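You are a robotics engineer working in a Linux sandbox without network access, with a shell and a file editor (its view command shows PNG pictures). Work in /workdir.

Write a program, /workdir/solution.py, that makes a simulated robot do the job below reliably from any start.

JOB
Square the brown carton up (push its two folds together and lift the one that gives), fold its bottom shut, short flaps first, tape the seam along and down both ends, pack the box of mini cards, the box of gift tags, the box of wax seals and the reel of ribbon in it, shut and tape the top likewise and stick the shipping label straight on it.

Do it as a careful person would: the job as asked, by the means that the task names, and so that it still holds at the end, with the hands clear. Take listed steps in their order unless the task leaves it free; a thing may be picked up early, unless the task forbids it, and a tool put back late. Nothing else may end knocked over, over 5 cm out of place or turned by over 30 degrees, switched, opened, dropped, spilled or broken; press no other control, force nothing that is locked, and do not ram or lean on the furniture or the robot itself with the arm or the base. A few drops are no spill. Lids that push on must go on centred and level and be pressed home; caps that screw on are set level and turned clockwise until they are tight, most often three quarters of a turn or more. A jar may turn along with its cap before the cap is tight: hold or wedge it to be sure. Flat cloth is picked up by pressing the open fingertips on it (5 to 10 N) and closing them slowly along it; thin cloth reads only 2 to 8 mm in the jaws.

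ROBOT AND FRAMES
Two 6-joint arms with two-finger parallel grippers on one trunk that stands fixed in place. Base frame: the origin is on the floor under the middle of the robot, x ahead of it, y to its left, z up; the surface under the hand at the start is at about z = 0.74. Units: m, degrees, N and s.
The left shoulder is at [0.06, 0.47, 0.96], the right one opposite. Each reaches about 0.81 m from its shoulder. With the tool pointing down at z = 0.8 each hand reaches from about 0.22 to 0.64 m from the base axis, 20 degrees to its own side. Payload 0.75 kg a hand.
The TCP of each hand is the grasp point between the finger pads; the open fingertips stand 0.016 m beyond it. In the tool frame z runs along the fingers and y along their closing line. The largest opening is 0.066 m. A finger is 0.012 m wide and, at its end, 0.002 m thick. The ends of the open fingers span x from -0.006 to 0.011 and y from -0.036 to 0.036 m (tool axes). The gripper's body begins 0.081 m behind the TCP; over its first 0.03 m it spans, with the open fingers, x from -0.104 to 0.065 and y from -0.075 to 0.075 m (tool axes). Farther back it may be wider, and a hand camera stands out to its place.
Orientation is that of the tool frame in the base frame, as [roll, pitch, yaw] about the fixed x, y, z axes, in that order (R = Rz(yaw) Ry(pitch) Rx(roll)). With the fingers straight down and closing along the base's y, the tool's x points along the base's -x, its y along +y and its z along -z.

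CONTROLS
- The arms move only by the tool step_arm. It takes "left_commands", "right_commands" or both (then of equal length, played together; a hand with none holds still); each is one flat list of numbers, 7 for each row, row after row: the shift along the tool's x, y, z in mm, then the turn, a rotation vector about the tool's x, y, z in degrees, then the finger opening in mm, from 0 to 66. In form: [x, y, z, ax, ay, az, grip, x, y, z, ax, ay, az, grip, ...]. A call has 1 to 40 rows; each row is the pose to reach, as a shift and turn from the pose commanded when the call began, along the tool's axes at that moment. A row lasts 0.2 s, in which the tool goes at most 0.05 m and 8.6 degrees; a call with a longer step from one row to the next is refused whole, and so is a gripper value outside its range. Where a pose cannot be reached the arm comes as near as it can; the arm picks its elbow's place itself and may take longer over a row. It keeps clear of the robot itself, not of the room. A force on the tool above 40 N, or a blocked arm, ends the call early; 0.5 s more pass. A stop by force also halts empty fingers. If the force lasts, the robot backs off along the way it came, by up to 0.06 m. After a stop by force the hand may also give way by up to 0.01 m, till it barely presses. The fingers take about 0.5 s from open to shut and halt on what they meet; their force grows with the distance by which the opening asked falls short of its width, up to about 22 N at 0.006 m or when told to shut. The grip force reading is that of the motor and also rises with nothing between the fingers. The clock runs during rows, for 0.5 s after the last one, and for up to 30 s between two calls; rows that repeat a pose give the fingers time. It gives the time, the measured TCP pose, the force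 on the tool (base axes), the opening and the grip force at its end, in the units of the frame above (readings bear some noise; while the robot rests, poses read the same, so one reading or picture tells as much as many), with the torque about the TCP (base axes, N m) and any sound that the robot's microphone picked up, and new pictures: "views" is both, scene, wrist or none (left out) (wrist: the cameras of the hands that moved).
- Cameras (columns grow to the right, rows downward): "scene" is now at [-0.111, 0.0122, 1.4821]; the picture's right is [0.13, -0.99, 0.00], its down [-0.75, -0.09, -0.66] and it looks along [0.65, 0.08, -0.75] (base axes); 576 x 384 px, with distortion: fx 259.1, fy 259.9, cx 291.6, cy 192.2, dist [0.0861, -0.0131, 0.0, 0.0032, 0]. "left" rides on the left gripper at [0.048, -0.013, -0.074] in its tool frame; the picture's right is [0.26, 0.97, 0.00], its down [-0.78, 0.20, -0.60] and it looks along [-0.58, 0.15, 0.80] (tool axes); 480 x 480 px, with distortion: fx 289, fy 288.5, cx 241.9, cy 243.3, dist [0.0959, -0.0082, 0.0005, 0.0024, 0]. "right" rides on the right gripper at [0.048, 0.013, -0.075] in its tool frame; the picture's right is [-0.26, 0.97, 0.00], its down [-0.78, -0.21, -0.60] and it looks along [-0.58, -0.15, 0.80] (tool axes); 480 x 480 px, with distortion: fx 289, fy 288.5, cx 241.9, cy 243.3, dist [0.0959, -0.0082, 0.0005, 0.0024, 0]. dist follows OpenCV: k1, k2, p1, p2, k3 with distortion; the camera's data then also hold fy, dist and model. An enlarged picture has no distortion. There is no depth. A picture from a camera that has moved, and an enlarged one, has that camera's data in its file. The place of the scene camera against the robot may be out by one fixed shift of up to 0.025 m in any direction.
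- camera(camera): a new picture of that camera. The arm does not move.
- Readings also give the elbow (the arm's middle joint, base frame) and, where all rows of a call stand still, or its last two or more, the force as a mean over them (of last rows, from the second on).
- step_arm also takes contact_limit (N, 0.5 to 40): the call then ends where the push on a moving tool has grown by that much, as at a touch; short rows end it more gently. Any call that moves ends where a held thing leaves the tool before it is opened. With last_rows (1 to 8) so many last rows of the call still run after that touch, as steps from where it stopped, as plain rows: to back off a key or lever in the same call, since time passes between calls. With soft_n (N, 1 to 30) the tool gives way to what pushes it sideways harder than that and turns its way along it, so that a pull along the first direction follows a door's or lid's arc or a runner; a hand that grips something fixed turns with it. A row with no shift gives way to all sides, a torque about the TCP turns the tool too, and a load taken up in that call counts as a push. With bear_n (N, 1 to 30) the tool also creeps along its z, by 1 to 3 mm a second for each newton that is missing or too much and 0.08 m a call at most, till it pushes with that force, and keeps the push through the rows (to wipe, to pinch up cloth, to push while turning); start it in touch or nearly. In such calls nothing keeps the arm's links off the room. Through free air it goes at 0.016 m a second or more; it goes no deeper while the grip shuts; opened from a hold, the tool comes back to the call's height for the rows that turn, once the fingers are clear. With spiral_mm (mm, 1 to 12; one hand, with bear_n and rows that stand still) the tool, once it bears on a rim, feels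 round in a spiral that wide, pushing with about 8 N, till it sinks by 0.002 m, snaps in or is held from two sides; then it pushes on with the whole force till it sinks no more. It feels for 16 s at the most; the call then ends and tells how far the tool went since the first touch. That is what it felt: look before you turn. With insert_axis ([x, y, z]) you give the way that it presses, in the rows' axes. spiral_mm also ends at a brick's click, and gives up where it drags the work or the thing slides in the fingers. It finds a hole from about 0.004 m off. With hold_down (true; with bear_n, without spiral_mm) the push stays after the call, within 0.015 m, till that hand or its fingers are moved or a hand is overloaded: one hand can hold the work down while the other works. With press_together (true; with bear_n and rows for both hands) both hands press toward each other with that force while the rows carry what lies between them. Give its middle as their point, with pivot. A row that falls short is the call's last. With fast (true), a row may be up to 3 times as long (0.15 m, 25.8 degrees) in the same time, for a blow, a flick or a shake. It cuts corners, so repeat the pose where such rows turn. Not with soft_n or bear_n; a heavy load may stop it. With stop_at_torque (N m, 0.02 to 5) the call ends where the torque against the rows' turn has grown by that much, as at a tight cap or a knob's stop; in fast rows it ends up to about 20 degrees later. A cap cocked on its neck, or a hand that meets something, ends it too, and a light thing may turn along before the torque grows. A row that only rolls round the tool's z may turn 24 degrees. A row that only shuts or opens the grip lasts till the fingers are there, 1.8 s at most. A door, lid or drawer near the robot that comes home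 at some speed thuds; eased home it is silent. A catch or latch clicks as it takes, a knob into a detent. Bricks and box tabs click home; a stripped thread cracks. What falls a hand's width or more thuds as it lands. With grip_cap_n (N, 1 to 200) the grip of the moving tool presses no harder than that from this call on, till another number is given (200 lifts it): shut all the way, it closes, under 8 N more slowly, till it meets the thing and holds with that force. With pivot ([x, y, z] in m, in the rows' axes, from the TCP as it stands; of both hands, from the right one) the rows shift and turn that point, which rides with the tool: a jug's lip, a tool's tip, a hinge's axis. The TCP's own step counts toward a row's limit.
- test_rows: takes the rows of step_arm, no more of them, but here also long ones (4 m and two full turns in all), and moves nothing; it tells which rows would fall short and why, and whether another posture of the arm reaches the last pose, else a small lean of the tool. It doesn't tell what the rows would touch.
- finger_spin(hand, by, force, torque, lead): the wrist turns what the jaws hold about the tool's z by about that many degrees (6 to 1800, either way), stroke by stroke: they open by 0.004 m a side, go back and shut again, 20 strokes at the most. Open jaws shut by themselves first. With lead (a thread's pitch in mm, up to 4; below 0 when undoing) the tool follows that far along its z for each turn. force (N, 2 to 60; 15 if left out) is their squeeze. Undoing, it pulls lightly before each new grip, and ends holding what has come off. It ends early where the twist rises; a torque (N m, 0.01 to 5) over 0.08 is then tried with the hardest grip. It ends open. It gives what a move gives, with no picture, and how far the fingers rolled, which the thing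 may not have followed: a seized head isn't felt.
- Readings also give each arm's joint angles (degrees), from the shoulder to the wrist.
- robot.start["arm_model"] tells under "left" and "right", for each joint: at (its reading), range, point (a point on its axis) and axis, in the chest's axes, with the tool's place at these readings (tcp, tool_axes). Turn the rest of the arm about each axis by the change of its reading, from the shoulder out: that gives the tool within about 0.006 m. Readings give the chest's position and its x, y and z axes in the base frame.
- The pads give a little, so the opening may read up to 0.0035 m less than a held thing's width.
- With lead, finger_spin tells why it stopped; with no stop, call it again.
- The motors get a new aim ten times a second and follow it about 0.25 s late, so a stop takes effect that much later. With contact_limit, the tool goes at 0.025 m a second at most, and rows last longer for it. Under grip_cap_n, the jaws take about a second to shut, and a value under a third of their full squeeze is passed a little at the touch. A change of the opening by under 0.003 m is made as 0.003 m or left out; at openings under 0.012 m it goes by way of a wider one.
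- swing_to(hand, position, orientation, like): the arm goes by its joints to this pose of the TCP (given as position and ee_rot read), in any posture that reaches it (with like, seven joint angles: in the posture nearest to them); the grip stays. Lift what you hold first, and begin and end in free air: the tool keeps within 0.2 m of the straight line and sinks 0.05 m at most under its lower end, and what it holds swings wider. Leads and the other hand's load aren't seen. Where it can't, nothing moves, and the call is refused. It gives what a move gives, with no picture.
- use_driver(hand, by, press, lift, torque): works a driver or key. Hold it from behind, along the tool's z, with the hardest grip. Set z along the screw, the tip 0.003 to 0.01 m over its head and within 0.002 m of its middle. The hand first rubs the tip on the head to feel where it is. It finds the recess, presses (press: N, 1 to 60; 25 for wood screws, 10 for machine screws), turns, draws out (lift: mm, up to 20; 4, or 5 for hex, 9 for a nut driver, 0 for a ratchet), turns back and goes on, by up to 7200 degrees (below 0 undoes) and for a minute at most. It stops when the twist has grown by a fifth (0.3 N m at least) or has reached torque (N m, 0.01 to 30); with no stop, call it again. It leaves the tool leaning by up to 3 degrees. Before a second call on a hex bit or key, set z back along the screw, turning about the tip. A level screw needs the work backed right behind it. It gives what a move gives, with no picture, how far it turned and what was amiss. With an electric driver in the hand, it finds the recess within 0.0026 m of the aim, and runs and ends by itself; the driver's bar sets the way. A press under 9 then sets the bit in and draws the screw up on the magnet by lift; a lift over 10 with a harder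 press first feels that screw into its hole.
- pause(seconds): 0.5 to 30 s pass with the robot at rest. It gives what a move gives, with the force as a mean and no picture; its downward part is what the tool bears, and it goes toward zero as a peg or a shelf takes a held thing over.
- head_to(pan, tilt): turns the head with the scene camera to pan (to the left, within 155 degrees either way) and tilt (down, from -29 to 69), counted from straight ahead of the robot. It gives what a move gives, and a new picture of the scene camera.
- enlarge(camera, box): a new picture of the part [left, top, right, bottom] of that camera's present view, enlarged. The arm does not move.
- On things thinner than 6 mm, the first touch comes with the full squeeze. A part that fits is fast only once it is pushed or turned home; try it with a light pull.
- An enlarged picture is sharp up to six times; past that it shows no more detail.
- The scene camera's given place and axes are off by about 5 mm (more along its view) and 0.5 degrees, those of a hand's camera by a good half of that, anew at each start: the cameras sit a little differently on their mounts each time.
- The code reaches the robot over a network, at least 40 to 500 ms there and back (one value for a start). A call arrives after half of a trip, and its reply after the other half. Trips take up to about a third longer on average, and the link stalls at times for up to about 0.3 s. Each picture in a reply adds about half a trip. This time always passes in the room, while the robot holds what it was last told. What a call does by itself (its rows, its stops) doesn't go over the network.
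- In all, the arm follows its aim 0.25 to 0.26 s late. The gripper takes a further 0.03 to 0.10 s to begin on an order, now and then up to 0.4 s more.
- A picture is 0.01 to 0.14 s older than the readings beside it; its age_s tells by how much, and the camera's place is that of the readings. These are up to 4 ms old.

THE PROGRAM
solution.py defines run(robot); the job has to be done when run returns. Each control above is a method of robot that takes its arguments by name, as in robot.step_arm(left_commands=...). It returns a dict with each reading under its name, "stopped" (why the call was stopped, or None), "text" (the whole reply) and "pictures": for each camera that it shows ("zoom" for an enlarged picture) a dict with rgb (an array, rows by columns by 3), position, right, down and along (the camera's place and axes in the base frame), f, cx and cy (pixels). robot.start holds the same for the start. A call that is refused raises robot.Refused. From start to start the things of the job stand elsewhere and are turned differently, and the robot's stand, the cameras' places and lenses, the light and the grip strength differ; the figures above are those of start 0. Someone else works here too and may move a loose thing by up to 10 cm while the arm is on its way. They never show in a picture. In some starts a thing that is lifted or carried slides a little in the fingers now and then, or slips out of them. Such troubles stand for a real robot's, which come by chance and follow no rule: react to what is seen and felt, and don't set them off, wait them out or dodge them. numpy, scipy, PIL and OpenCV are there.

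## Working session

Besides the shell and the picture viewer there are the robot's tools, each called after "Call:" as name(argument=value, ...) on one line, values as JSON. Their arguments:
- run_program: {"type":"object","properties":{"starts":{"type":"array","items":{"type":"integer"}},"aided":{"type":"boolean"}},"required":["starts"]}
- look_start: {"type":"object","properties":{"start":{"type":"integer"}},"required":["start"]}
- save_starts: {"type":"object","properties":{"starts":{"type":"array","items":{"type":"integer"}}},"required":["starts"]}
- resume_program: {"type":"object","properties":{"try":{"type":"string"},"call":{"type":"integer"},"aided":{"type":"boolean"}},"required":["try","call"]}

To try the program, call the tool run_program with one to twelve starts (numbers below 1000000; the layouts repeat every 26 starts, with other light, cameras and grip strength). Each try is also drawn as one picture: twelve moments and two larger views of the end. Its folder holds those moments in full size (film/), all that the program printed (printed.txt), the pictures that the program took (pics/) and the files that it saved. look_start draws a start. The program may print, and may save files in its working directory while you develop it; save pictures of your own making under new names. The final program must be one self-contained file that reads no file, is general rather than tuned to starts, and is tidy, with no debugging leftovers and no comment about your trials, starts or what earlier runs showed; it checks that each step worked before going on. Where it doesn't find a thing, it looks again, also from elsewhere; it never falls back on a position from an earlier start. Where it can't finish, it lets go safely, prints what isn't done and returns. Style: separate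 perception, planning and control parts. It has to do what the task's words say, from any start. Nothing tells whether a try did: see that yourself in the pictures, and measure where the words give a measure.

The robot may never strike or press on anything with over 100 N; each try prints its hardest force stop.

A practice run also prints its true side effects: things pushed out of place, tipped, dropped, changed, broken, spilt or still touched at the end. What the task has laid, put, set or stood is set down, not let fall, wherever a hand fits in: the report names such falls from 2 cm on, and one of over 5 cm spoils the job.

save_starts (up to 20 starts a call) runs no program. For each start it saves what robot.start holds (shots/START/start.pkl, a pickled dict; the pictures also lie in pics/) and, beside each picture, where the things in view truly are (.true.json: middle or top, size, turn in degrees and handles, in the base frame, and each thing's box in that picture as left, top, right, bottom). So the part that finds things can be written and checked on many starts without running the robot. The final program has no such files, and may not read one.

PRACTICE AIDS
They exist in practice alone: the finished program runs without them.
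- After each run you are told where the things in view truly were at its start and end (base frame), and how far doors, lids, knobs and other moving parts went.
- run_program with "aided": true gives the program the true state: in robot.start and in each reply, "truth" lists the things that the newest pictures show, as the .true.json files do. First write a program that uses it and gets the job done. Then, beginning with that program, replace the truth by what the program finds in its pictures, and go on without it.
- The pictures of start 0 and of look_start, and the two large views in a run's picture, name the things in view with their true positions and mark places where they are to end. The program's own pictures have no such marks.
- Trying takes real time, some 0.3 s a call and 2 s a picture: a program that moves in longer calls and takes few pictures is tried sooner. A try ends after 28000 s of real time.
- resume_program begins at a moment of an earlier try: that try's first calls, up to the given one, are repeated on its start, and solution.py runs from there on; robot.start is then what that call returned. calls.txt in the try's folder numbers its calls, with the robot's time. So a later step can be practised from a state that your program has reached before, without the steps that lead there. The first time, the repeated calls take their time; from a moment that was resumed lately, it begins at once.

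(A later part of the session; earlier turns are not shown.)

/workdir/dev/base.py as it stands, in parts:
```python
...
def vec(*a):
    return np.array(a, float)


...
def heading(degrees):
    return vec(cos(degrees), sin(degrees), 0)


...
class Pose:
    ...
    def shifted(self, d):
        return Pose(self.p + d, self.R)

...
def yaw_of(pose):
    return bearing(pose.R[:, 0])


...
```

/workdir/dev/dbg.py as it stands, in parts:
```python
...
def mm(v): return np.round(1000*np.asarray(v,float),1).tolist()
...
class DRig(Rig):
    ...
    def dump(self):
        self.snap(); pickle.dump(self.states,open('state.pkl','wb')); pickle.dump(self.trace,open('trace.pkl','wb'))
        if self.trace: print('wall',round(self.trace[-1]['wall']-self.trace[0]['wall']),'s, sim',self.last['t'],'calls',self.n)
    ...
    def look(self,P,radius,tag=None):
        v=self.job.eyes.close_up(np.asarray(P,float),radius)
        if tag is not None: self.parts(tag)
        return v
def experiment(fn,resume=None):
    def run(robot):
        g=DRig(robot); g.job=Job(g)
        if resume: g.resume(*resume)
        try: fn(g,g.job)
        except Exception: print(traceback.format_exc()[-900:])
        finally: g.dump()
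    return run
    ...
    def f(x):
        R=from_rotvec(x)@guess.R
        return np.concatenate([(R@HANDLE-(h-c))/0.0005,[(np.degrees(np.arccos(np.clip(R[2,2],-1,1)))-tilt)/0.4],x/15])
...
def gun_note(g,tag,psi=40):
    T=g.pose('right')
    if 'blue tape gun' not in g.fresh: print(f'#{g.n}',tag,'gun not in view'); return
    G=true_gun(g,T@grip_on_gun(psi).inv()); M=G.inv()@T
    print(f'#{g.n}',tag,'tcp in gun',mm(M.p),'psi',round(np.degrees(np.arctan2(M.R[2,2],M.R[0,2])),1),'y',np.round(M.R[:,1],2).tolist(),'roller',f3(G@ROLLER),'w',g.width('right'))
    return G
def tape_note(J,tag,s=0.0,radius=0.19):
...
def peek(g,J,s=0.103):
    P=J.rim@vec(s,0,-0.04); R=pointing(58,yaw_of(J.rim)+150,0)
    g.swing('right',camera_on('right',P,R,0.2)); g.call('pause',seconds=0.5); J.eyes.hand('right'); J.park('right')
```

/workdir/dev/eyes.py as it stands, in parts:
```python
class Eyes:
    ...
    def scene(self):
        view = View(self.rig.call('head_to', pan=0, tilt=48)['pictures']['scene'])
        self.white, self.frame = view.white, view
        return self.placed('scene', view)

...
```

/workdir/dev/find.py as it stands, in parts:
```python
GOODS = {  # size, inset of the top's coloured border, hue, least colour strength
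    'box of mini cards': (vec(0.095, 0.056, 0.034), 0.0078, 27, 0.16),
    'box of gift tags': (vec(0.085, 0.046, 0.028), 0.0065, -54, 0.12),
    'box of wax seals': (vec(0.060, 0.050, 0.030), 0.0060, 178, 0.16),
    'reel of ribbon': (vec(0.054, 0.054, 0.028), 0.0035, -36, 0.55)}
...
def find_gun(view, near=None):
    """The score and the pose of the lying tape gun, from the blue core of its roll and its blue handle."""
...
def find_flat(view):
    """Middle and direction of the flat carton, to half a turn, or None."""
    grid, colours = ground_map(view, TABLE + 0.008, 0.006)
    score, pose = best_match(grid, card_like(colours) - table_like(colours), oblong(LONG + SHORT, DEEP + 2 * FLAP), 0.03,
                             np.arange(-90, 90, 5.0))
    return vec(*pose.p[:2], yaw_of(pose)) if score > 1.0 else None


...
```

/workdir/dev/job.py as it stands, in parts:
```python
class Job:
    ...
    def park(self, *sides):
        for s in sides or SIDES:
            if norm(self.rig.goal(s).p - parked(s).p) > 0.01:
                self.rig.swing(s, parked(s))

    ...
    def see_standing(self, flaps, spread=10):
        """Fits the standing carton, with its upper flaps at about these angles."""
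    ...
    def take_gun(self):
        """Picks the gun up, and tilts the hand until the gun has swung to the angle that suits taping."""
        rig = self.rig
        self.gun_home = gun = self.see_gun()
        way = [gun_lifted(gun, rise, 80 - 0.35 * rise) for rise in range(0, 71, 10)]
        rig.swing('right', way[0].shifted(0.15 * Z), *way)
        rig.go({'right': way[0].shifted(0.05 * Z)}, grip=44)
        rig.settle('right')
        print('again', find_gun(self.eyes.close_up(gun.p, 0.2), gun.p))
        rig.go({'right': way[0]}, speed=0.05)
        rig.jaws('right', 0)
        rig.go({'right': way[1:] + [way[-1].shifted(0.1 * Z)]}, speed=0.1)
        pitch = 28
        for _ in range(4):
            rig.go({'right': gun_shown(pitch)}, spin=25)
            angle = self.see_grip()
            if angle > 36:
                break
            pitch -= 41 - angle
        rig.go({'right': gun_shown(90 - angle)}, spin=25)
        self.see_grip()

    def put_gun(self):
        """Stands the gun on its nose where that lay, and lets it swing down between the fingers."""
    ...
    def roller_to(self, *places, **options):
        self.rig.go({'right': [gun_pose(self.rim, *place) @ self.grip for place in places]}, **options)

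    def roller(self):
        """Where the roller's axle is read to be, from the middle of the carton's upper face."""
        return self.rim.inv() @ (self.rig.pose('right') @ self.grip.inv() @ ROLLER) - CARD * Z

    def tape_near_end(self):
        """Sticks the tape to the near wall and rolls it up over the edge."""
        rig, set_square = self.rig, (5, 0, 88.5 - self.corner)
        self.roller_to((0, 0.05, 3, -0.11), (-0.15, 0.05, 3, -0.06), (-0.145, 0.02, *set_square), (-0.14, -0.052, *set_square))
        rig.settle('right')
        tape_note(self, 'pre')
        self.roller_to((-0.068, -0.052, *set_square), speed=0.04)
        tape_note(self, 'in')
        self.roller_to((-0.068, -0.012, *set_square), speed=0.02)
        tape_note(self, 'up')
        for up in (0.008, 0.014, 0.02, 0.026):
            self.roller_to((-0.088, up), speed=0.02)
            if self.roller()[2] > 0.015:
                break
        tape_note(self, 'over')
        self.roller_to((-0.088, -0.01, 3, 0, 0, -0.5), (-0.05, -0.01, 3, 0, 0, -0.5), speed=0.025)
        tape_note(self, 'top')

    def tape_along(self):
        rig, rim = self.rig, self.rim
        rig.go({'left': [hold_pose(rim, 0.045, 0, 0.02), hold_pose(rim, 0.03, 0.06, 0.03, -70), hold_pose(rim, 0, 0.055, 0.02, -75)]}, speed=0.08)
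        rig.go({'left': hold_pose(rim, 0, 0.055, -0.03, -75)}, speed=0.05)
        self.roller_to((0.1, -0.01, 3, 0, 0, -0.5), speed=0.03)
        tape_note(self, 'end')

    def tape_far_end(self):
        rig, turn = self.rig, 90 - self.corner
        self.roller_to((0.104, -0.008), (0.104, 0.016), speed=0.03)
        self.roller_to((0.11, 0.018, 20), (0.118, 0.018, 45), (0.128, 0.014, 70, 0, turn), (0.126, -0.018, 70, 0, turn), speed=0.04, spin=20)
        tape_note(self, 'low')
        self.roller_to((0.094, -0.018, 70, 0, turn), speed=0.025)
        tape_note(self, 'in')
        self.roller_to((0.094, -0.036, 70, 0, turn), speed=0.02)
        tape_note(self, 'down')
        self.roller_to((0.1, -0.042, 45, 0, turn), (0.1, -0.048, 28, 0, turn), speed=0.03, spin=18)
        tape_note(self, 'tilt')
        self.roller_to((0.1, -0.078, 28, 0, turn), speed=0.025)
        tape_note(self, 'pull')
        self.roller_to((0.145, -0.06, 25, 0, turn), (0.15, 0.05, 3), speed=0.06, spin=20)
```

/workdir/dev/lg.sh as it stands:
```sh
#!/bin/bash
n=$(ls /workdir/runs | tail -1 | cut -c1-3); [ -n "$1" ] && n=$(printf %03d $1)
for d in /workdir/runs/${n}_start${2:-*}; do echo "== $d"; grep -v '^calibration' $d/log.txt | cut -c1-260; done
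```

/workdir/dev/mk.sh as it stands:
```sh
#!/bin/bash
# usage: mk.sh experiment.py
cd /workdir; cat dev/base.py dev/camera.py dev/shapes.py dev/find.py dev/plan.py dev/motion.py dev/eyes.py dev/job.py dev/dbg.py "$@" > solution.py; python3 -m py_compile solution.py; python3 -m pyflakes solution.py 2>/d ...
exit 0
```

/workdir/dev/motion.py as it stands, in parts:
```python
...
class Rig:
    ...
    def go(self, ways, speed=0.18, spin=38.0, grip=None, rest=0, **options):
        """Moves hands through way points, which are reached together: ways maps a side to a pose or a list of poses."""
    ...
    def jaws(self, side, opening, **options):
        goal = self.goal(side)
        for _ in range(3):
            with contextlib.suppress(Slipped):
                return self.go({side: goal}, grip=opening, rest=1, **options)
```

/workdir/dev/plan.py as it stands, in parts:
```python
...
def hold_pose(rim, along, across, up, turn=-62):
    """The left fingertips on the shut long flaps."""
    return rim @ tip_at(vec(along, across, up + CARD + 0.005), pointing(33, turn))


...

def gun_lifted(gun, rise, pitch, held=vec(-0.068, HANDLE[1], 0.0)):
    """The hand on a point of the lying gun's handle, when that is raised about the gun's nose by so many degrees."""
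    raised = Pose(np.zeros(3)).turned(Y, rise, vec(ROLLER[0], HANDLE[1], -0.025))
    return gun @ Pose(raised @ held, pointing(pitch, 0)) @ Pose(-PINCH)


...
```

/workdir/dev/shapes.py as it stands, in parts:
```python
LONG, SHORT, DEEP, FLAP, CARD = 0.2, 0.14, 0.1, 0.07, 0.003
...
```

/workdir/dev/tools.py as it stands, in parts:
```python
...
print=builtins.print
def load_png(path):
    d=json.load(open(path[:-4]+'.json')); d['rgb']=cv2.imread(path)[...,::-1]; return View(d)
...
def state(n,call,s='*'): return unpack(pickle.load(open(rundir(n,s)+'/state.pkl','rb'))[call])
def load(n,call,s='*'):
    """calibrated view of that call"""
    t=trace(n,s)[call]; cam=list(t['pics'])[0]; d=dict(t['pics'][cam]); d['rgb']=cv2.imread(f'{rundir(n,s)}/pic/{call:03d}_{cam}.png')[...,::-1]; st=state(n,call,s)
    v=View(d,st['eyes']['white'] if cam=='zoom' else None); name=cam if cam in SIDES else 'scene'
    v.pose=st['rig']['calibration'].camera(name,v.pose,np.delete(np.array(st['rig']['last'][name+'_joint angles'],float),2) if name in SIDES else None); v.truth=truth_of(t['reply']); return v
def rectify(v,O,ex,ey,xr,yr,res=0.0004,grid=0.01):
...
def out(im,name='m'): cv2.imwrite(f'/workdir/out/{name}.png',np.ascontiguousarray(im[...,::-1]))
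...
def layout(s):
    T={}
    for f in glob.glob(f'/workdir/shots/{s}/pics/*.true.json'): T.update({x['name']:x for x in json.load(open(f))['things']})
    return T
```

View /workdir/out/m.png

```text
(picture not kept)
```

```bash
cd /workdir; cat > /tmp/g.py <<'EOF'
exec(open('/workdir/dev/tools.py').read())
v=load(74,217); J=state(74,221)['job']; R=J['rim']; ey=R.R@heading(180-J['corner'])
a=rectify(v,R@vec(0.103,0,CARD),ey,Z,(-0.08,0.08),(-0.1,0.02),0.0004)
v=load(74,221)
top=rectify(v,R@vec(0,0,CARD),R.R[:,0],ey,(-0.13,0.13),(-0.06,0.06),0.0004)
b=rectify(v,R@vec(-0.103,0,CARD),-ey,Z,(-0.08,0.08),(-0.1,0.02),0.0004)
out(np.hstack([b,top,a]))
EOF
python3 /tmp/g.py; cat > exp/a9.py <<'EOF'
def main(g,J):
    t=90-J.corner
    for p in ((0.115,-0.048,28),(0.13,-0.048,28),(0.145,-0.048,25),(0.15,-0.03,22),(0.15,-0.01,16),(0.15,0.02,10),(0.15,0.05,3)):
        J.roller_to((*p,0,t),speed=0.05,spin=20); print(p,mm(J.roller()),g.heard); g.heard=''
    tape_note(J,'away')
run=experiment(main,('074_start16',202))
EOF
dev/mk.sh exp/a9.py
```

```text
(no output)
```

View /workdir/out/m.png

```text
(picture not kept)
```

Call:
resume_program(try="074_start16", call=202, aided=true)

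```text
start 16: the program ran to its end; ended at 329 s after 8 calls; force stops 1, the hardest at 40 N; side effects: order back bottom is still touched; picture: runs/075_start16/film.png
truly, at the start (base frame, m): brown carton middle [0.44, 0.0, 0.741], turned -90.0 degrees; box of mini cards middle [0.299, 0.243, 0.757], turned -88.0 degrees; brown carton inside top [0.395, 0.0, 0.813], turned -90.0 degrees; box of gift tags middle [0.345, 0.384, 0.754], turned -103.0 degrees; box of wax seals middle [0.606, 0.231, 0.755], turned -131.0 degrees; reel of ribbon middle [0.492, 0.278, 0.754], turned -41.0 degrees; shipping label middle [0.648, -0.27, 0.815], turned -90.0 degrees; brown carton back bottom flap middle [0.355, -0.14, 0.75], turned to 0.0 degrees (shut 90.0, open 0.0); brown carton front bottom flap middle [0.355, 0.0, 0.741], turned to 0.0 degrees (shut 90.0, open 0.0); brown carton back wall middle [0.44, -0.14, 0.75], turned to 178.0 degrees (shut 90.0, open 0.0); brown carton left bottom flap middle [0.358, 0.03, 0.747], turned to 0.0 degrees (shut 90.0, open 0.0); brown carton left wall middle [0.44, 0.03, 0.747], turned to 2.0 degrees (shut 90.0, open 0.0); brown carton back top flap middle [0.525, -0.14, 0.75], turned to 0.0 degrees (shut 90.0, open 0.0); brown carton front top flap middle [0.525, 0.0, 0.741], turned to 0.0 degrees (shut 90.0, open 0.0); brown carton left top flap middle [0.522, 0.03, 0.747], turned to 0.0 degrees (shut 90.0, open 0.0); blue tape gun middle [0.474, -0.416, 0.769], turned 10.0 degrees
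truly, at the end (base frame, m): brown carton middle [0.296, -0.092, 0.86], turned -47.0 degrees; box of mini cards middle [0.299, 0.243, 0.757], turned -88.0 degrees; brown carton inside top [0.349, -0.044, 0.905], turned -47.0 degrees; box of gift tags middle [0.345, 0.384, 0.754], turned -103.0 degrees; box of wax seals middle [0.606, 0.231, 0.755], turned -131.0 degrees; reel of ribbon middle [0.492, 0.278, 0.754], turned -41.0 degrees; shipping label middle [0.648, -0.27, 0.815], turned -90.0 degrees; brown carton back bottom flap middle [0.381, -0.023, 0.922], turned to 71.6 degrees (shut 90.0, open 0.0); brown carton back wall middle [0.406, 0.0, 0.86], turned to 92.8 degrees (shut 90.0, open 0.0); brown carton left bottom flap middle [0.305, 0.001, 0.907], turned to 90.0 degrees (shut 90.0, open 0.0); brown carton right bottom flap middle [0.397, -0.094, 0.906], turned to 91.9 degrees (shut 90.0, open 0.0); brown carton front bottom flap middle [0.317, -0.073, 0.932], turned to 53.2 degrees (shut 90.0, open 0.0); brown carton left wall middle [0.282, 0.029, 0.86], turned to 87.2 degrees (shut 90.0, open 0.0); brown carton right wall middle [0.42, -0.121, 0.86], turned to 87.2 degrees (shut 90.0, open 0.0); brown carton back top flap middle [0.405, 0.0, 0.775], turned to 0.3 degrees (shut 90.0, open 0.0); brown carton left top flap middle [0.282, 0.029, 0.778], turned to -0.0 degrees (shut 90.0, open 0.0)
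truly, parts that move: brown carton back bottom flap turns from 90 (shut) to 0 (open) degrees: 0 at the start, -0.5 to 90.2 on the way, 71.6 at the end; brown carton front bottom flap turns from 90 (shut) to 0 (open) degrees: 0 at the start, 0 to 90.4 on the way, 53.2 at the end; brown carton back wall turns from 90 (shut) to 0 (open) degrees: 178 at the start, 92.6 to 178 on the way, 92.8 at the end; brown carton left bottom flap turns from 90 (shut) to 0 (open) degrees: 0 at the start, 0 to 90.1 on the way, 90 at the end; brown carton left wall turns from 90 (shut) to 0 (open) degrees: 2 at the start, 2 to 87.4 on the way, 87.2 at the end; brown carton back top flap turns from 90 (shut) to 0 (open) degrees: 0 at the start, -0.6 to 1 on the way, 0.3 at the end; brown carton front top flap turns from 90 (shut) to 0 (open) degrees: 0 at the start, 0 to 3.7 on the way, 1.8 at the end; brown carton left top flap turns from 90 (shut) to 0 (open) degrees: 0 at the start, 0 to 0 on the way, -0 at the end
```

```bash
cd /workdir; dev/lg.sh
```

```text
== /workdir/runs/075_start16
(0.115, -0.048, 28) [13.8, -145.6, -189.9] 
(0.13, -0.048, 28) [28.0, -144.9, -192.2] 
(0.145, -0.048, 25) [41.5, -148.3, -194.3] 
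(0.15, -0.03, 22) [52.5, -141.0, -174.1] 
(0.15, -0.01, 16) [55.5, -137.9, -152.9] 
(0.15, 0.02, 10) [59.8, -127.9, -124.9] 
(0.15, 0.05, 3) [60.8, -122.0, -101.1] 
#210 away kin roller [60.8, -122.0, -101.1] w 0.0 F [1.0, -11.0, -4.0] carton [350.6, -45.8] -47.0 bb=71.7 bt=0.3 fb=53.2 ?'blue tape gun' 
wall 18 s, sim 329.0 calls 210
```

```bash
cd /workdir; ls runs/075_start16 runs/075_start16/film; sed -n '138,204p' runs/075_start16/calls.txt | cut -c1-110 > /tmp/a; sed -n '138,204p' runs/074_start16/calls.txt | cut -c1-110 > /tmp/b; paste -d'|' <(cut -c1-50 /tmp/a) <(cut -c1-50 /tmp/b) | awk 'NR%2==0' | head -40
```

```text
runs/075_start16:
calls.txt
film
film.png
log.txt
pic
pics
printed.txt
solution.py
state.pkl
trace.pkl

runs/075_start16/film:
00_219s.png
01_232s.png
02_232s.png
03_245s.png
04_259s.png
05_273s.png
06_273s.png
07_289s.png
08_308s.png
09_324s.png
10_324s.png
11_329s.png
139 219.1 s swing_to|139 219.1 s swing_to
141 219.5 s enlarge|141 219.5 s enlarge
143 224.1 s swing_to|143 224.1 s swing_to
145 226.7 s step_arm|145 226.7 s step_arm
147 228.4 s step_arm|147 228.4 s step_arm
149 233.2 s step_arm|149 233.2 s step_arm
151 235.1 s step_arm|151 235.1 s step_arm
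153 236.8 s step_arm|153 236.8 s step_arm
155 239.7 s enlarge|155 239.7 s enlarge
157 244.6 s swing_to|157 244.6 s swing_to
159 246.1 s head_to|159 246.1 s head_to
161 248.7 s swing_to|161 248.7 s swing_to
163 250.8 s step_arm|163 250.8 s step_arm
165 252.7 s step_arm|165 252.7 s step_arm
167 254.9 s step_arm|167 254.9 s step_arm
169 258.8 s step_arm|169 261.2 s step_arm
171 261.8 s enlarge|171 264.3 s enlarge
173 263.8 s enlarge|173 266.2 s enlarge
175 267.0 s enlarge|175 269.3 s enlarge
177 272.3 s step_arm|177 274.6 s step_arm
179 273.4 s enlarge|179 275.7 s enlarge
181 276.1 s enlarge|181 278.4 s enlarge
183 279.2 s enlarge|183 281.5 s enlarge
185 282.9 s step_arm|185 285.2 s step_arm
187 286.4 s step_arm|187 288.7 s step_arm
189 289.4 s step_arm|189 291.7 s step_arm
191 297.0 s step_arm|191 299.3 s step_arm
193 298.9 s step_arm|193 301.2 s step_arm
195 308.9 s step_arm|195 311.2 s step_arm
197 311.2 s step_arm|197 313.5 s step_arm
199 313.1 s step_arm|199 315.4 s step_arm
201 319.4 s step_arm|201 321.8 s step_arm
203 320.8 s step_arm|203 324.1 s step_arm
```

View /workdir/runs/075_start16/film.png

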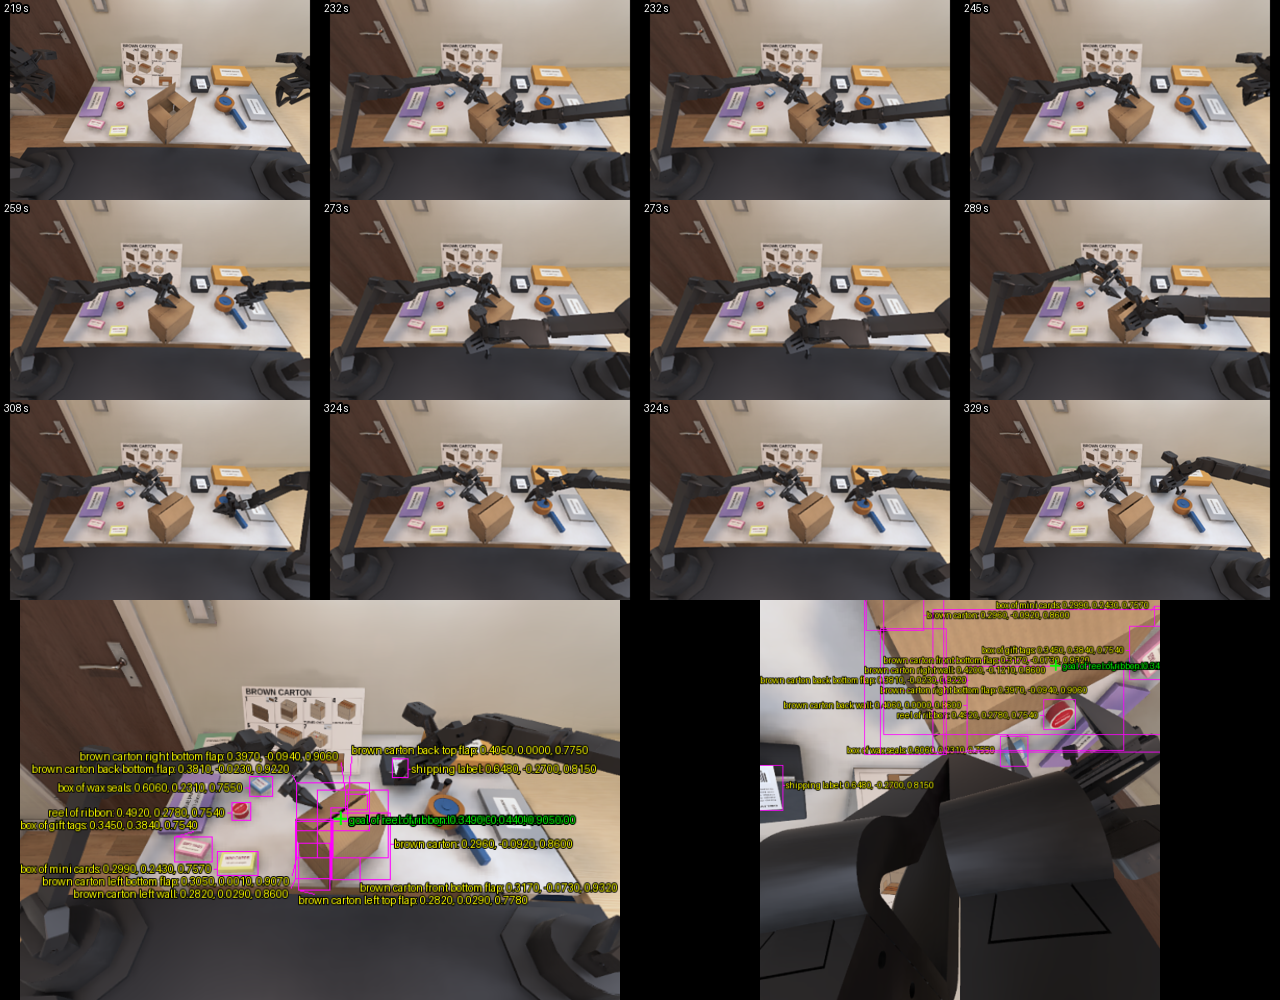

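```bash
cd /workdir; sed -i 's/held=vec(-0.068, HANDLE\[1\], 0.0)/held=vec(-0.068, HANDLE[1], -0.011)/' dev/plan.py; sed -i 's/        pitch = 28$/        pitch = 12/; s/3, 0, 0, -0.5)/3, -0.007, 0, -0.5)/g' dev/job.py; python3 - <<'EOF'
j=open('/workdir/dev/job.py').read()
j=j.replace("""        self.roller_to((0.1, -0.078, 28, 0, turn), speed=0.025)
        tape_note(self, 'pull')
        self.roller_to((0.145, -0.06, 25, 0, turn), (0.15, 0.05, 3), speed=0.06, spin=20)
""","""        for p in ((0.115,-0.048,28),(0.13,-0.048,28),(0.145,-0.048,25),(0.15,-0.03,22),(0.15,-0.01,16),(0.15,0.02,10),(0.15,0.05,3)):
            self.roller_to((*p,0,turn),speed=0.05,spin=20); print(p,mm(self.roller()),rig.heard); rig.heard=''
""").replace("        tape_note(self, 'pre')\n","").replace("        tape_note(self, 'up')\n","").replace("        tape_note(self, 'over')\n","").replace("        tape_note(self, 'low')\n","")
j=j.replace("        rig.jaws('right', 0)\n        rig.go({'right': way[1:] + [way[-1].shifted(0.1 * Z)]}, speed=0.1)","        rig.jaws('right', 0)\n        rig.look(gun.p, 0.2); gun_note(rig, 'pinched', -80)\n        rig.go({'right': way[1:] + [way[-1].shifted(0.1 * Z)]}, speed=0.1)")
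open('/workdir/dev/job.py','w').write(j)
EOF
cat > exp/a9.py <<'EOF'
def main(g,J):
    J.take_gun(); gun_note(g,'held')
    J.tape_near_end(); J.tape_along(); J.tape_far_end()
    J.put_gun()
    peek(g,J)
    g.go({'left':hold_pose(J.rim,0,0.07,0.08,-75)}); J.park()
    J.see_standing((90,92,90,92),3)
run=experiment(main,('074_start16',158))
EOF
dev/mk.sh exp/a9.py
```

```text
(no output)
```

Call:
resume_program(try="074_start16", call=158, aided=true)

```text
start 16: the program ran to its end; ended at 357 s after 61 calls; force stops 0; side effects: none; picture: runs/076_start16/film.png
truly, at the start (base frame, m): brown carton middle [0.44, 0.0, 0.741], turned -90.0 degrees; box of mini cards middle [0.299, 0.243, 0.757], turned -88.0 degrees; brown carton inside top [0.395, 0.0, 0.813], turned -90.0 degrees; box of gift tags middle [0.345, 0.384, 0.754], turned -103.0 degrees; box of wax seals middle [0.606, 0.231, 0.755], turned -131.0 degrees; reel of ribbon middle [0.492, 0.278, 0.754], turned -41.0 degrees; shipping label middle [0.648, -0.27, 0.815], turned -90.0 degrees; brown carton back bottom flap middle [0.355, -0.14, 0.75], turned to 0.0 degrees (shut 90.0, open 0.0); brown carton front bottom flap middle [0.355, 0.0, 0.741], turned to 0.0 degrees (shut 90.0, open 0.0); brown carton back wall middle [0.44, -0.14, 0.75], turned to 178.0 degrees (shut 90.0, open 0.0); brown carton left bottom flap middle [0.358, 0.03, 0.747], turned to 0.0 degrees (shut 90.0, open 0.0); brown carton left wall middle [0.44, 0.03, 0.747], turned to 2.0 degrees (shut 90.0, open 0.0); brown carton back top flap middle [0.525, -0.14, 0.75], turned to 0.0 degrees (shut 90.0, open 0.0); brown carton front top flap middle [0.525, 0.0, 0.741], turned to 0.0 degrees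 (shut 90.0, open 0.0); brown carton left top flap middle [0.522, 0.03, 0.747], turned to 0.0 degrees (shut 90.0, open 0.0); blue tape gun middle [0.474, -0.416, 0.769], turned 10.0 degrees
truly, at the end (base frame, m): brown carton middle [0.298, -0.094, 0.86], turned -46.0 degrees; box of mini cards middle [0.299, 0.243, 0.757], turned -88.0 degrees; brown carton inside top [0.349, -0.045, 0.905], turned -46.0 degrees; box of gift tags middle [0.345, 0.384, 0.754], turned -103.0 degrees; box of wax seals middle [0.606, 0.231, 0.755], turned -131.0 degrees; reel of ribbon middle [0.492, 0.278, 0.754], turned -41.0 degrees; shipping label middle [0.648, -0.27, 0.815], turned -90.0 degrees; brown carton front bottom flap middle [0.323, -0.069, 0.91], turned to 90.2 degrees (shut 90.0, open 0.0); blue tape gun middle [0.47, -0.426, 0.769], turned 13.0 degrees; brown carton right bottom flap middle [0.398, -0.093, 0.906], turned to 91.9 degrees (shut 90.0, open 0.0); brown carton right wall middle [0.422, -0.12, 0.86], turned to 87.2 degrees (shut 90.0, open 0.0)
truly, parts that move: brown carton back bottom flap turns from 90 (shut) to 0 (open) degrees: 0 at the start, -0.5 to 90.4 on the way, 90.4 at the end; brown carton front bottom flap turns from 90 (shut) to 0 (open) degrees: 0 at the start, 0 to 90.4 on the way, 90.2 at the end; brown carton back wall turns from 90 (shut) to 0 (open) degrees: 178 at the start, 92.6 to 178 on the way, 92.8 at the end; brown carton left bottom flap turns from 90 (shut) to 0 (open) degrees: 0 at the start, 0 to 90.4 on the way, 90.4 at the end; brown carton left wall turns from 90 (shut) to 0 (open) degrees: 2 at the start, 2 to 87.4 on the way, 87.2 at the end; brown carton back top flap turns from 90 (shut) to 0 (open) degrees: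 0 at the start, -0.6 to 0.7 on the way, 0.7 at the end; brown carton front top flap turns from 90 (shut) to 0 (open) degrees: 0 at the start, -0.2 to 3.7 on the way, -0.2 at the end; brown carton left top flap turns from 90 (shut) to 0 (open) degrees: 0 at the start, 0 to 0 on the way, -0 at the end
```

```bash
cd /workdir; dev/lg.sh
```

```text
== /workdir/runs/076_start16
gun 0.92783993 P([ 0.4842 -0.4098  0.769 ] z[0. 0. 1.] x[0.982 0.19  0.   ])
again (np.float32(0.92231274), P([ 0.4841 -0.4092  0.769 ] z[0. 0. 1.] x[0.983 0.186 0.   ]))
#169 pinched tcp in gun [-61.0, -14.2, -1.4] psi -80.4 y [-0.02, 1.0, 0.0] roller [0.622, -0.4431, 0.769] w 0.0217
grip 0.6852857076079851 [51.5996 -0.0821 -0.0165]
grip 0.5937992972988907 [51.2078 -0.0844 -0.0157]
#174 held tcp in gun [-86.4, -20.9, -9.2] psi 52.0 y [-0.04, 1.0, -0.0] roller [0.4583, -0.3395, 0.9086] w 0.0217
  #178 step_arm stopped=None ['heard: rip']
#179 in kin roller [-94.7, -0.4, -49.9] w 0.0232 F [-16.0, 16.0, -1.0] carton [349.9, -48.1] -46.2 bb=90.3 fb=90.3 ft=2.4 TRUE roller [-111.4, 3.7, -48.1] beta 14.5 side -1.0 turn -1.8 heard: rip
  #180 step_arm stopped=None ['heard: rip, rip']
  #181 step_arm stopped=None ['heard: rip']
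  #183 step_arm stopped=None ['heard: rip']
#184 top kin roller [-55.4, 4.3, 12.3] w 0.0217 F [-9.0, 12.0, 10.0] carton [350.9, -48.1] -46.2 bb=90.4 fb=90.4 ft=1.5 TRUE roller [-48.2, -1.6, 11.2] beta 3.6 side -1.0 turn 3.6 heard: rip, ripheard: ripheard: rip
  #187 step_arm stopped=None ['heard: rip, rip, rip, rip']
#188 end kin roller [92.5, 5.4, 14.1] w 0.0217 F [-2.0, 10.0, 6.0] carton [350.9, -48.1] -46.2 bb=90.4 fb=90.3 ft=1.5 TRUE roller [100.0, 0.8, 10.2] beta 3.4 side 0.0 turn 4.0 heard: rip, rip, rip, rip
  #192 step_arm stopped=None ['heard: rip']
#193 in kin roller [104.1, 0.3, -13.2] w 0.0228 F [19.0, 12.0, -9.0] carton [352.9, -46.1] -46.2 bb=90.4 fb=90.3 TRUE roller [117.9, 0.6, -39.3] beta 63.1 side -1.0 turn -0.2 heard: rip
  #194 step_arm stopped=None ['heard: rip']
#195 down kin roller [103.0, -0.2, -28.1] w 0.0229 F [6.0, 1.0, 2.0] carton [352.9, -46.1] -46.2 bb=90.4 fb=90.3 TRUE roller [119.0, -0.3, -57.6] beta 61.9 side 0.0 turn 0.4 heard: rip
#197 tilt kin roller [104.4, 4.5, -40.6] w 0.0227 F [10.0, 16.0, -1.0] carton [352.9, -46.1] -46.2 bb=90.4 fb=90.3 TRUE roller [128.3, -2.4, -51.5] beta 22.5 side -1.0 turn 2.6 
(0.115, -0.048, 28) [113.3, 3.1, -39.0] 
(0.13, -0.048, 28) [129.1, 4.0, -40.5] 
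(0.145, -0.048, 25) [141.9, 2.7, -41.2] 
(0.15, -0.03, 22) [150.1, 3.9, -24.8] 
(0.15, -0.01, 16) [147.6, 3.5, -6.8] 
(0.15, 0.02, 10) [149.7, 6.7, 24.5] 
  #204 step_arm stopped=None ['heard: snap']
(0.15, 0.05, 3) [148.4, 7.1, 54.3] heard: snap
grip 0.5915390769063368 [52.8444 -0.0886 -0.015 ]
#208 over tcp in gun [-86.5, -11.9, -9.5] psi 55.0 y [-0.05, 1.0, -0.03] roller [0.6433, -0.4488, 0.7711] w 0.0216
#219 standing [0.3586, -0.0407] [-45.2, 92.6, 90.1, 92.0, 89.9, 92.0] 0.7 TRUE 0.3519 -0.0471 -46.2 87.2 fb=90.2 rb=91.9
wall 290 s, sim 356.3 calls 219
```

```bash
cd /workdir
python3 - <<'EOF'
j=open('/workdir/dev/job.py').read()
a=j.index("        for p in ((0.115,-0.048,28)")
j=j[:a]+"        self.roller_to((0.145, -0.048, 25, 0, turn), (0.16, 0.08, 3), speed=0.06, spin=20)\n"
j=j.replace("pitch = 12\n","pitch = 22\n").replace("if angle > 36:","if angle > 37:").replace("pitch -= 41 - angle","pitch -= 42 - angle").replace("        rig.look(gun.p, 0.2); gun_note(rig, 'pinched', -80)\n","")
open('/workdir/dev/job.py','w').write(j)
EOF
cat dev/clear.py; python3 - <<'EOF'
exec(open('/workdir/dev/tools.py').read())
for s in range(26):
    T=layout(s); f=lambda n:'(%.0f,%.0f,%.0f)'%(100*T[n]['centre'][0],100*T[n]['centre'][1],T[n].get('yaw') or 0) if n in T else '?'
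    c=T['brown carton']; m=np.array(c['centre'])+0.07*heading(c['yaw'])
    print(s,'C(%.0f,%.0f,%.0f)'%(100*m[0],100*m[1],c['yaw']),*[f(n) for n in GOODS],'G',f('blue tape gun'),'L',f('shipping label'))
EOF
```

```text
exec(open('/workdir/dev/tools.py').read())
def box_pts(P,half,step=0.006):
    ax=[np.linspace(-h,h,max(2,int(np.ceil(2*h/step))+1)) for h in half]
    G=np.stack(np.meshgrid(*ax,indexing='ij'),-1).reshape(-1,3)
    return P@G[(np.abs(np.abs(G)-half)<1e-9).any(1)]
def hand_boxes(side):
    sy=-0.013 if side=='left' else 0.013
    return dict(rail=(Pose(vec(0.004,0,-0.092)),vec(0.026,0.075,0.011)),
      plate=(Pose(vec(-0.004,0,-0.095)),vec(0.033,0.045,0.012)),
      motor=(Pose(vec(-0.006,0,-0.15)),vec(0.03,0.028,0.05)),
      d405=(Pose(vec(-0.0874,0,-0.115),rot(Y,25)),vec(0.021,0.021,0.0115)),
      mount=(Pose(vec(-0.055,0,-0.13)),vec(0.025,0.012,0.008)),
      cube=(Pose(vec(0.052,sy,-0.08),rot(Y,-36)),vec(0.009,0.009,0.009)))
def finger_pts(op):
    out=[]
    for z in np.arange(0.016,-0.081,-0.005):
        t=(0.016-z)/0.097; x0,x1=-0.004-0.024*t,0.009+0.01*t; th=0.002+0.024*t
        for s in (1,-1):
            out+=[(x,s*(op/2+y),z) for x in np.linspace(x0,x1,4) for y in (0,th)]
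    return np.array(out)
_H={}
def hand_pts(side,op):
    k=(side,round(op,3))
    if k not in _H:
        d={n:box_pts(*b) for n,b in hand_boxes(side).items()}; f=finger_pts(op)
        d['tip']=f[f[:,2]>-0.012]; d['finger']=f[f[:,2]<=-0.012]; _H[k]=d
    return _H[k]

NAMES=[k+w for k in ('wall','bot','top') for w in ('F','R','B','L')]
def face_dist(faces,pts):
    c,u,v=faces.transpose(1,0,2); n=np.cross(u,v); n/=norm(n)[:,None]
    d=pts[:,None]-c; a=np.clip((d*u).sum(-1)/(u*u).sum(-1),0,1); b=np.clip((d*v).sum(-1)/(v*v).sum(-1),0,1)
    return norm(d-a[...,None]*u-b[...,None]*v).min(0)
def gap(side,T,op,faces,skip=('tip',),ignore=()):
    o=[(round(1000*d),n,NAMES[i]) for n,p in hand_pts(side,op/1000).items() if n not in skip for i,d in enumerate(face_dist(faces,T@p)) if (n,NAMES[i]) not in ignore]
    return min(o)
def allpts(side,T,op): return T@np.vstack(list(hand_pts(side,op/1000).values()))
def deck(side,T,op,x=0.2,z=0.835):
    P=allpts(side,T,op); return round(1000*np.hypot(np.maximum(P[:,0]-x,0),np.maximum(P[:,2]-z,0)).min())
def floor(side,T,op,skip=('tip','finger')):
    return round(1000*(min((T@p)[:,2].min() for n,p in hand_pts(side,op/1000).items() if n not in skip)-TABLE))
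def path(side,poses):
    m,q=posture(side,poses); Q=[]
    for P in poses: q=solve(side,P,q); Q.append(q)
    return f'{m:.0f}/{np.abs(np.array(Q)[:,4]).min():.0f}/{1000*(STRETCH-max(norm(reach_of(side,P)) for P in poses)):.0f}'
def hands(TL,TR,opl=0,opr=0):
    from scipy.spatial import cKDTree
    return round(1000*cKDTree(allpts('left',TL,opl)).query(allpts('right',TR,opr))[0].min())
0 C(35,-10,-62) (42,16,94) (32,25,62) (57,16,-81) (53,-3,-16) G ? L (63,-29,-82)
1 C(38,-24,-99) (33,11,-104) (49,18,73) (54,6,40) (39,0,98) G (43,-50,9) L (75,-33,-80)
2 C(45,-8,-78) (51,18,76) (63,8,83) (33,33,154) (56,31,-2) G (47,-33,13) L (73,-28,-64)
3 C(42,-12,-58) (63,-11,-97) (32,13,-93) (46,20,-14) (51,11,3) G ? L (68,-35,-103)
4 C(37,-13,-78) (35,12,-110) (53,1,-109) (41,26,-23) (47,15,36) G ? L (60,-26,-87)
5 C(36,-13,-94) (39,14,-2) (35,26,112) (59,1,-1) (57,22,12) G (41,-40,1) L (64,-35,-68)
6 C(36,4,100) (58,30,-97) (34,31,127) (47,27,-109) (55,15,1) G ? L (50,-26,-79)
7 C(38,-6,-72) (38,35,-80) (46,29,-86) (59,32,143) (38,21,164) G (41,-32,2) L (67,-21,-83)
8 C(44,-12,-90) (47,12,-113) (34,24,-122) (50,23,-17) (61,20,108) G ? L (65,-32,-90)
9 C(48,-6,-80) (38,23,-88) (47,34,-128) (37,42,40) (66,20,37) G ? L (69,-20,-83)
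10 C(47,-1,-105) (46,26,179) (46,36,-52) (59,34,84) (59,23,47) G (56,-32,7) L (67,-16,-84)Traceback (most recent call last):
  File "<stdin>", line 4, in <module>
KeyError: 'brown carton'
```

```bash
cd /workdir; cat > /tmp/lay.py <<'EOF'
exec(open('/workdir/dev/tools.py').read())
L={}
for s in range(26):
    T=layout(s); v=load_png(glob.glob(f'/workdir/shots/{s}/pics/*scene.png')[0])
    f=lambda n:(*T[n]['centre'][:2],T[n].get('yaw') or 0) if n in T else None
    c=T.get('brown carton')
    if c: m=np.array(c['centre'])+0.07*heading(c['yaw']); C=(*m[:2],c['yaw'])
    else: C=tuple(find_flat(v))
    G=f('blue tape gun')
    if G is None: sc,g=find_gun(v); G=(*g.p[:2],yaw_of(g))
    L[s]=dict(C=C,goods=[f(n) for n in GOODS],G=G,L=f('shipping label'))
    p=lambda t:'?' if t is None else '(%.0f,%.0f,%.0f)'%(100*t[0],100*t[1],t[2])
    print(s,'C',p(C),*map(p,L[s]['goods']),'G',p(G),'L',p(L[s]['L']))
pickle.dump(L,open('/workdir/dev/layouts.pkl','wb'))
EOF
python3 /tmp/lay.py | tail -16;  python3 /tmp/lay.py | head -10 | awk '{print $1,$9}' | tr '\n' ' '
```

```text
10 C (47,-1,-105) (46,26,179) (46,36,-52) (59,34,84) (59,23,47) G (56,-32,7) L (67,-16,-84)
11 C (38,-13,55) (32,15,-89) (54,13,100) (57,28,147) (43,20,-24) G (41,-46,-2) L (65,-31,-95)
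12 C (47,-6,-106) (31,30,-149) (43,29,-95) (47,18,6) (62,25,29) G (48,-41,13) L (65,-27,-90)
13 C (42,-9,-92) (50,30,-173) (42,12,-11) (58,22,156) (42,21,-16) G (48,-41,4) L (69,-29,-90)
14 C (42,-12,-72) (47,14,-96) (39,32,-178) (53,25,-17) (65,18,-68) G (58,-47,-4) L (72,-30,-80)
15 C (42,1,-119) (40,29,-4) (36,40,-88) (51,26,136) (61,20,155) G (46,-38,7) L (70,-16,-86)
16 C (44,-7,-90) (30,24,-88) (34,38,-103) (61,23,-131) (49,28,-41) G (47,-42,10) L (65,-27,-90)
17 C (41,-14,-81) (33,15,-33) (44,11,-84) (60,27,-174) (31,30,-80) G (45,-42,-8) L (74,-28,-72)
18 C (38,-8,-80) (44,19,2) (32,21,162) (44,32,-107) (56,15,114) G (51,-41,-6) L (63,-24,-74)
19 C (45,-17,-98) (41,14,-112) (32,32,-54) (62,21,-16) (52,18,124) G (48,-45,17) L (75,-34,-112)
20 C (37,-9,-103) (40,22,-89) (34,32,3) (49,31,-117) (55,16,-145) G (48,-35,27) L (71,-27,-77)
21 C (51,-19,-74) (60,24,9) (38,28,2) (51,11,-168) (38,13,120) G (45,-49,6) L (74,-29,-98)
22 C (41,3,-116) (59,36,-78) (34,42,163) (34,29,140) (48,27,150) G (44,-28,6) L (61,-11,-88)
23 C (39,0,-5) (32,28,-104) (54,29,-87) (46,23,78) (37,38,98) G (43,-38,11) L (60,-22,-90)
24 C (42,-19,-121) (38,9,27) (39,20,-13) (56,18,-176) (57,8,-109) G (44,-48,10) L (76,-34,-90)
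25 C (40,-7,-69) (37,23,90) (60,24,-33) (47,21,-157) (55,7,-123) G (53,-45,6) L (63,-24,-90)
0 (47,-48,11) 1 (43,-50,9) 2 (47,-33,13) 3 (55,-53,1) 4 (51,-46,2) 5 (41,-40,1) 6 (45,-42,7) 7 (41,-32,2) 8 (48,-46,12) 9 (50,-37,7) 
```

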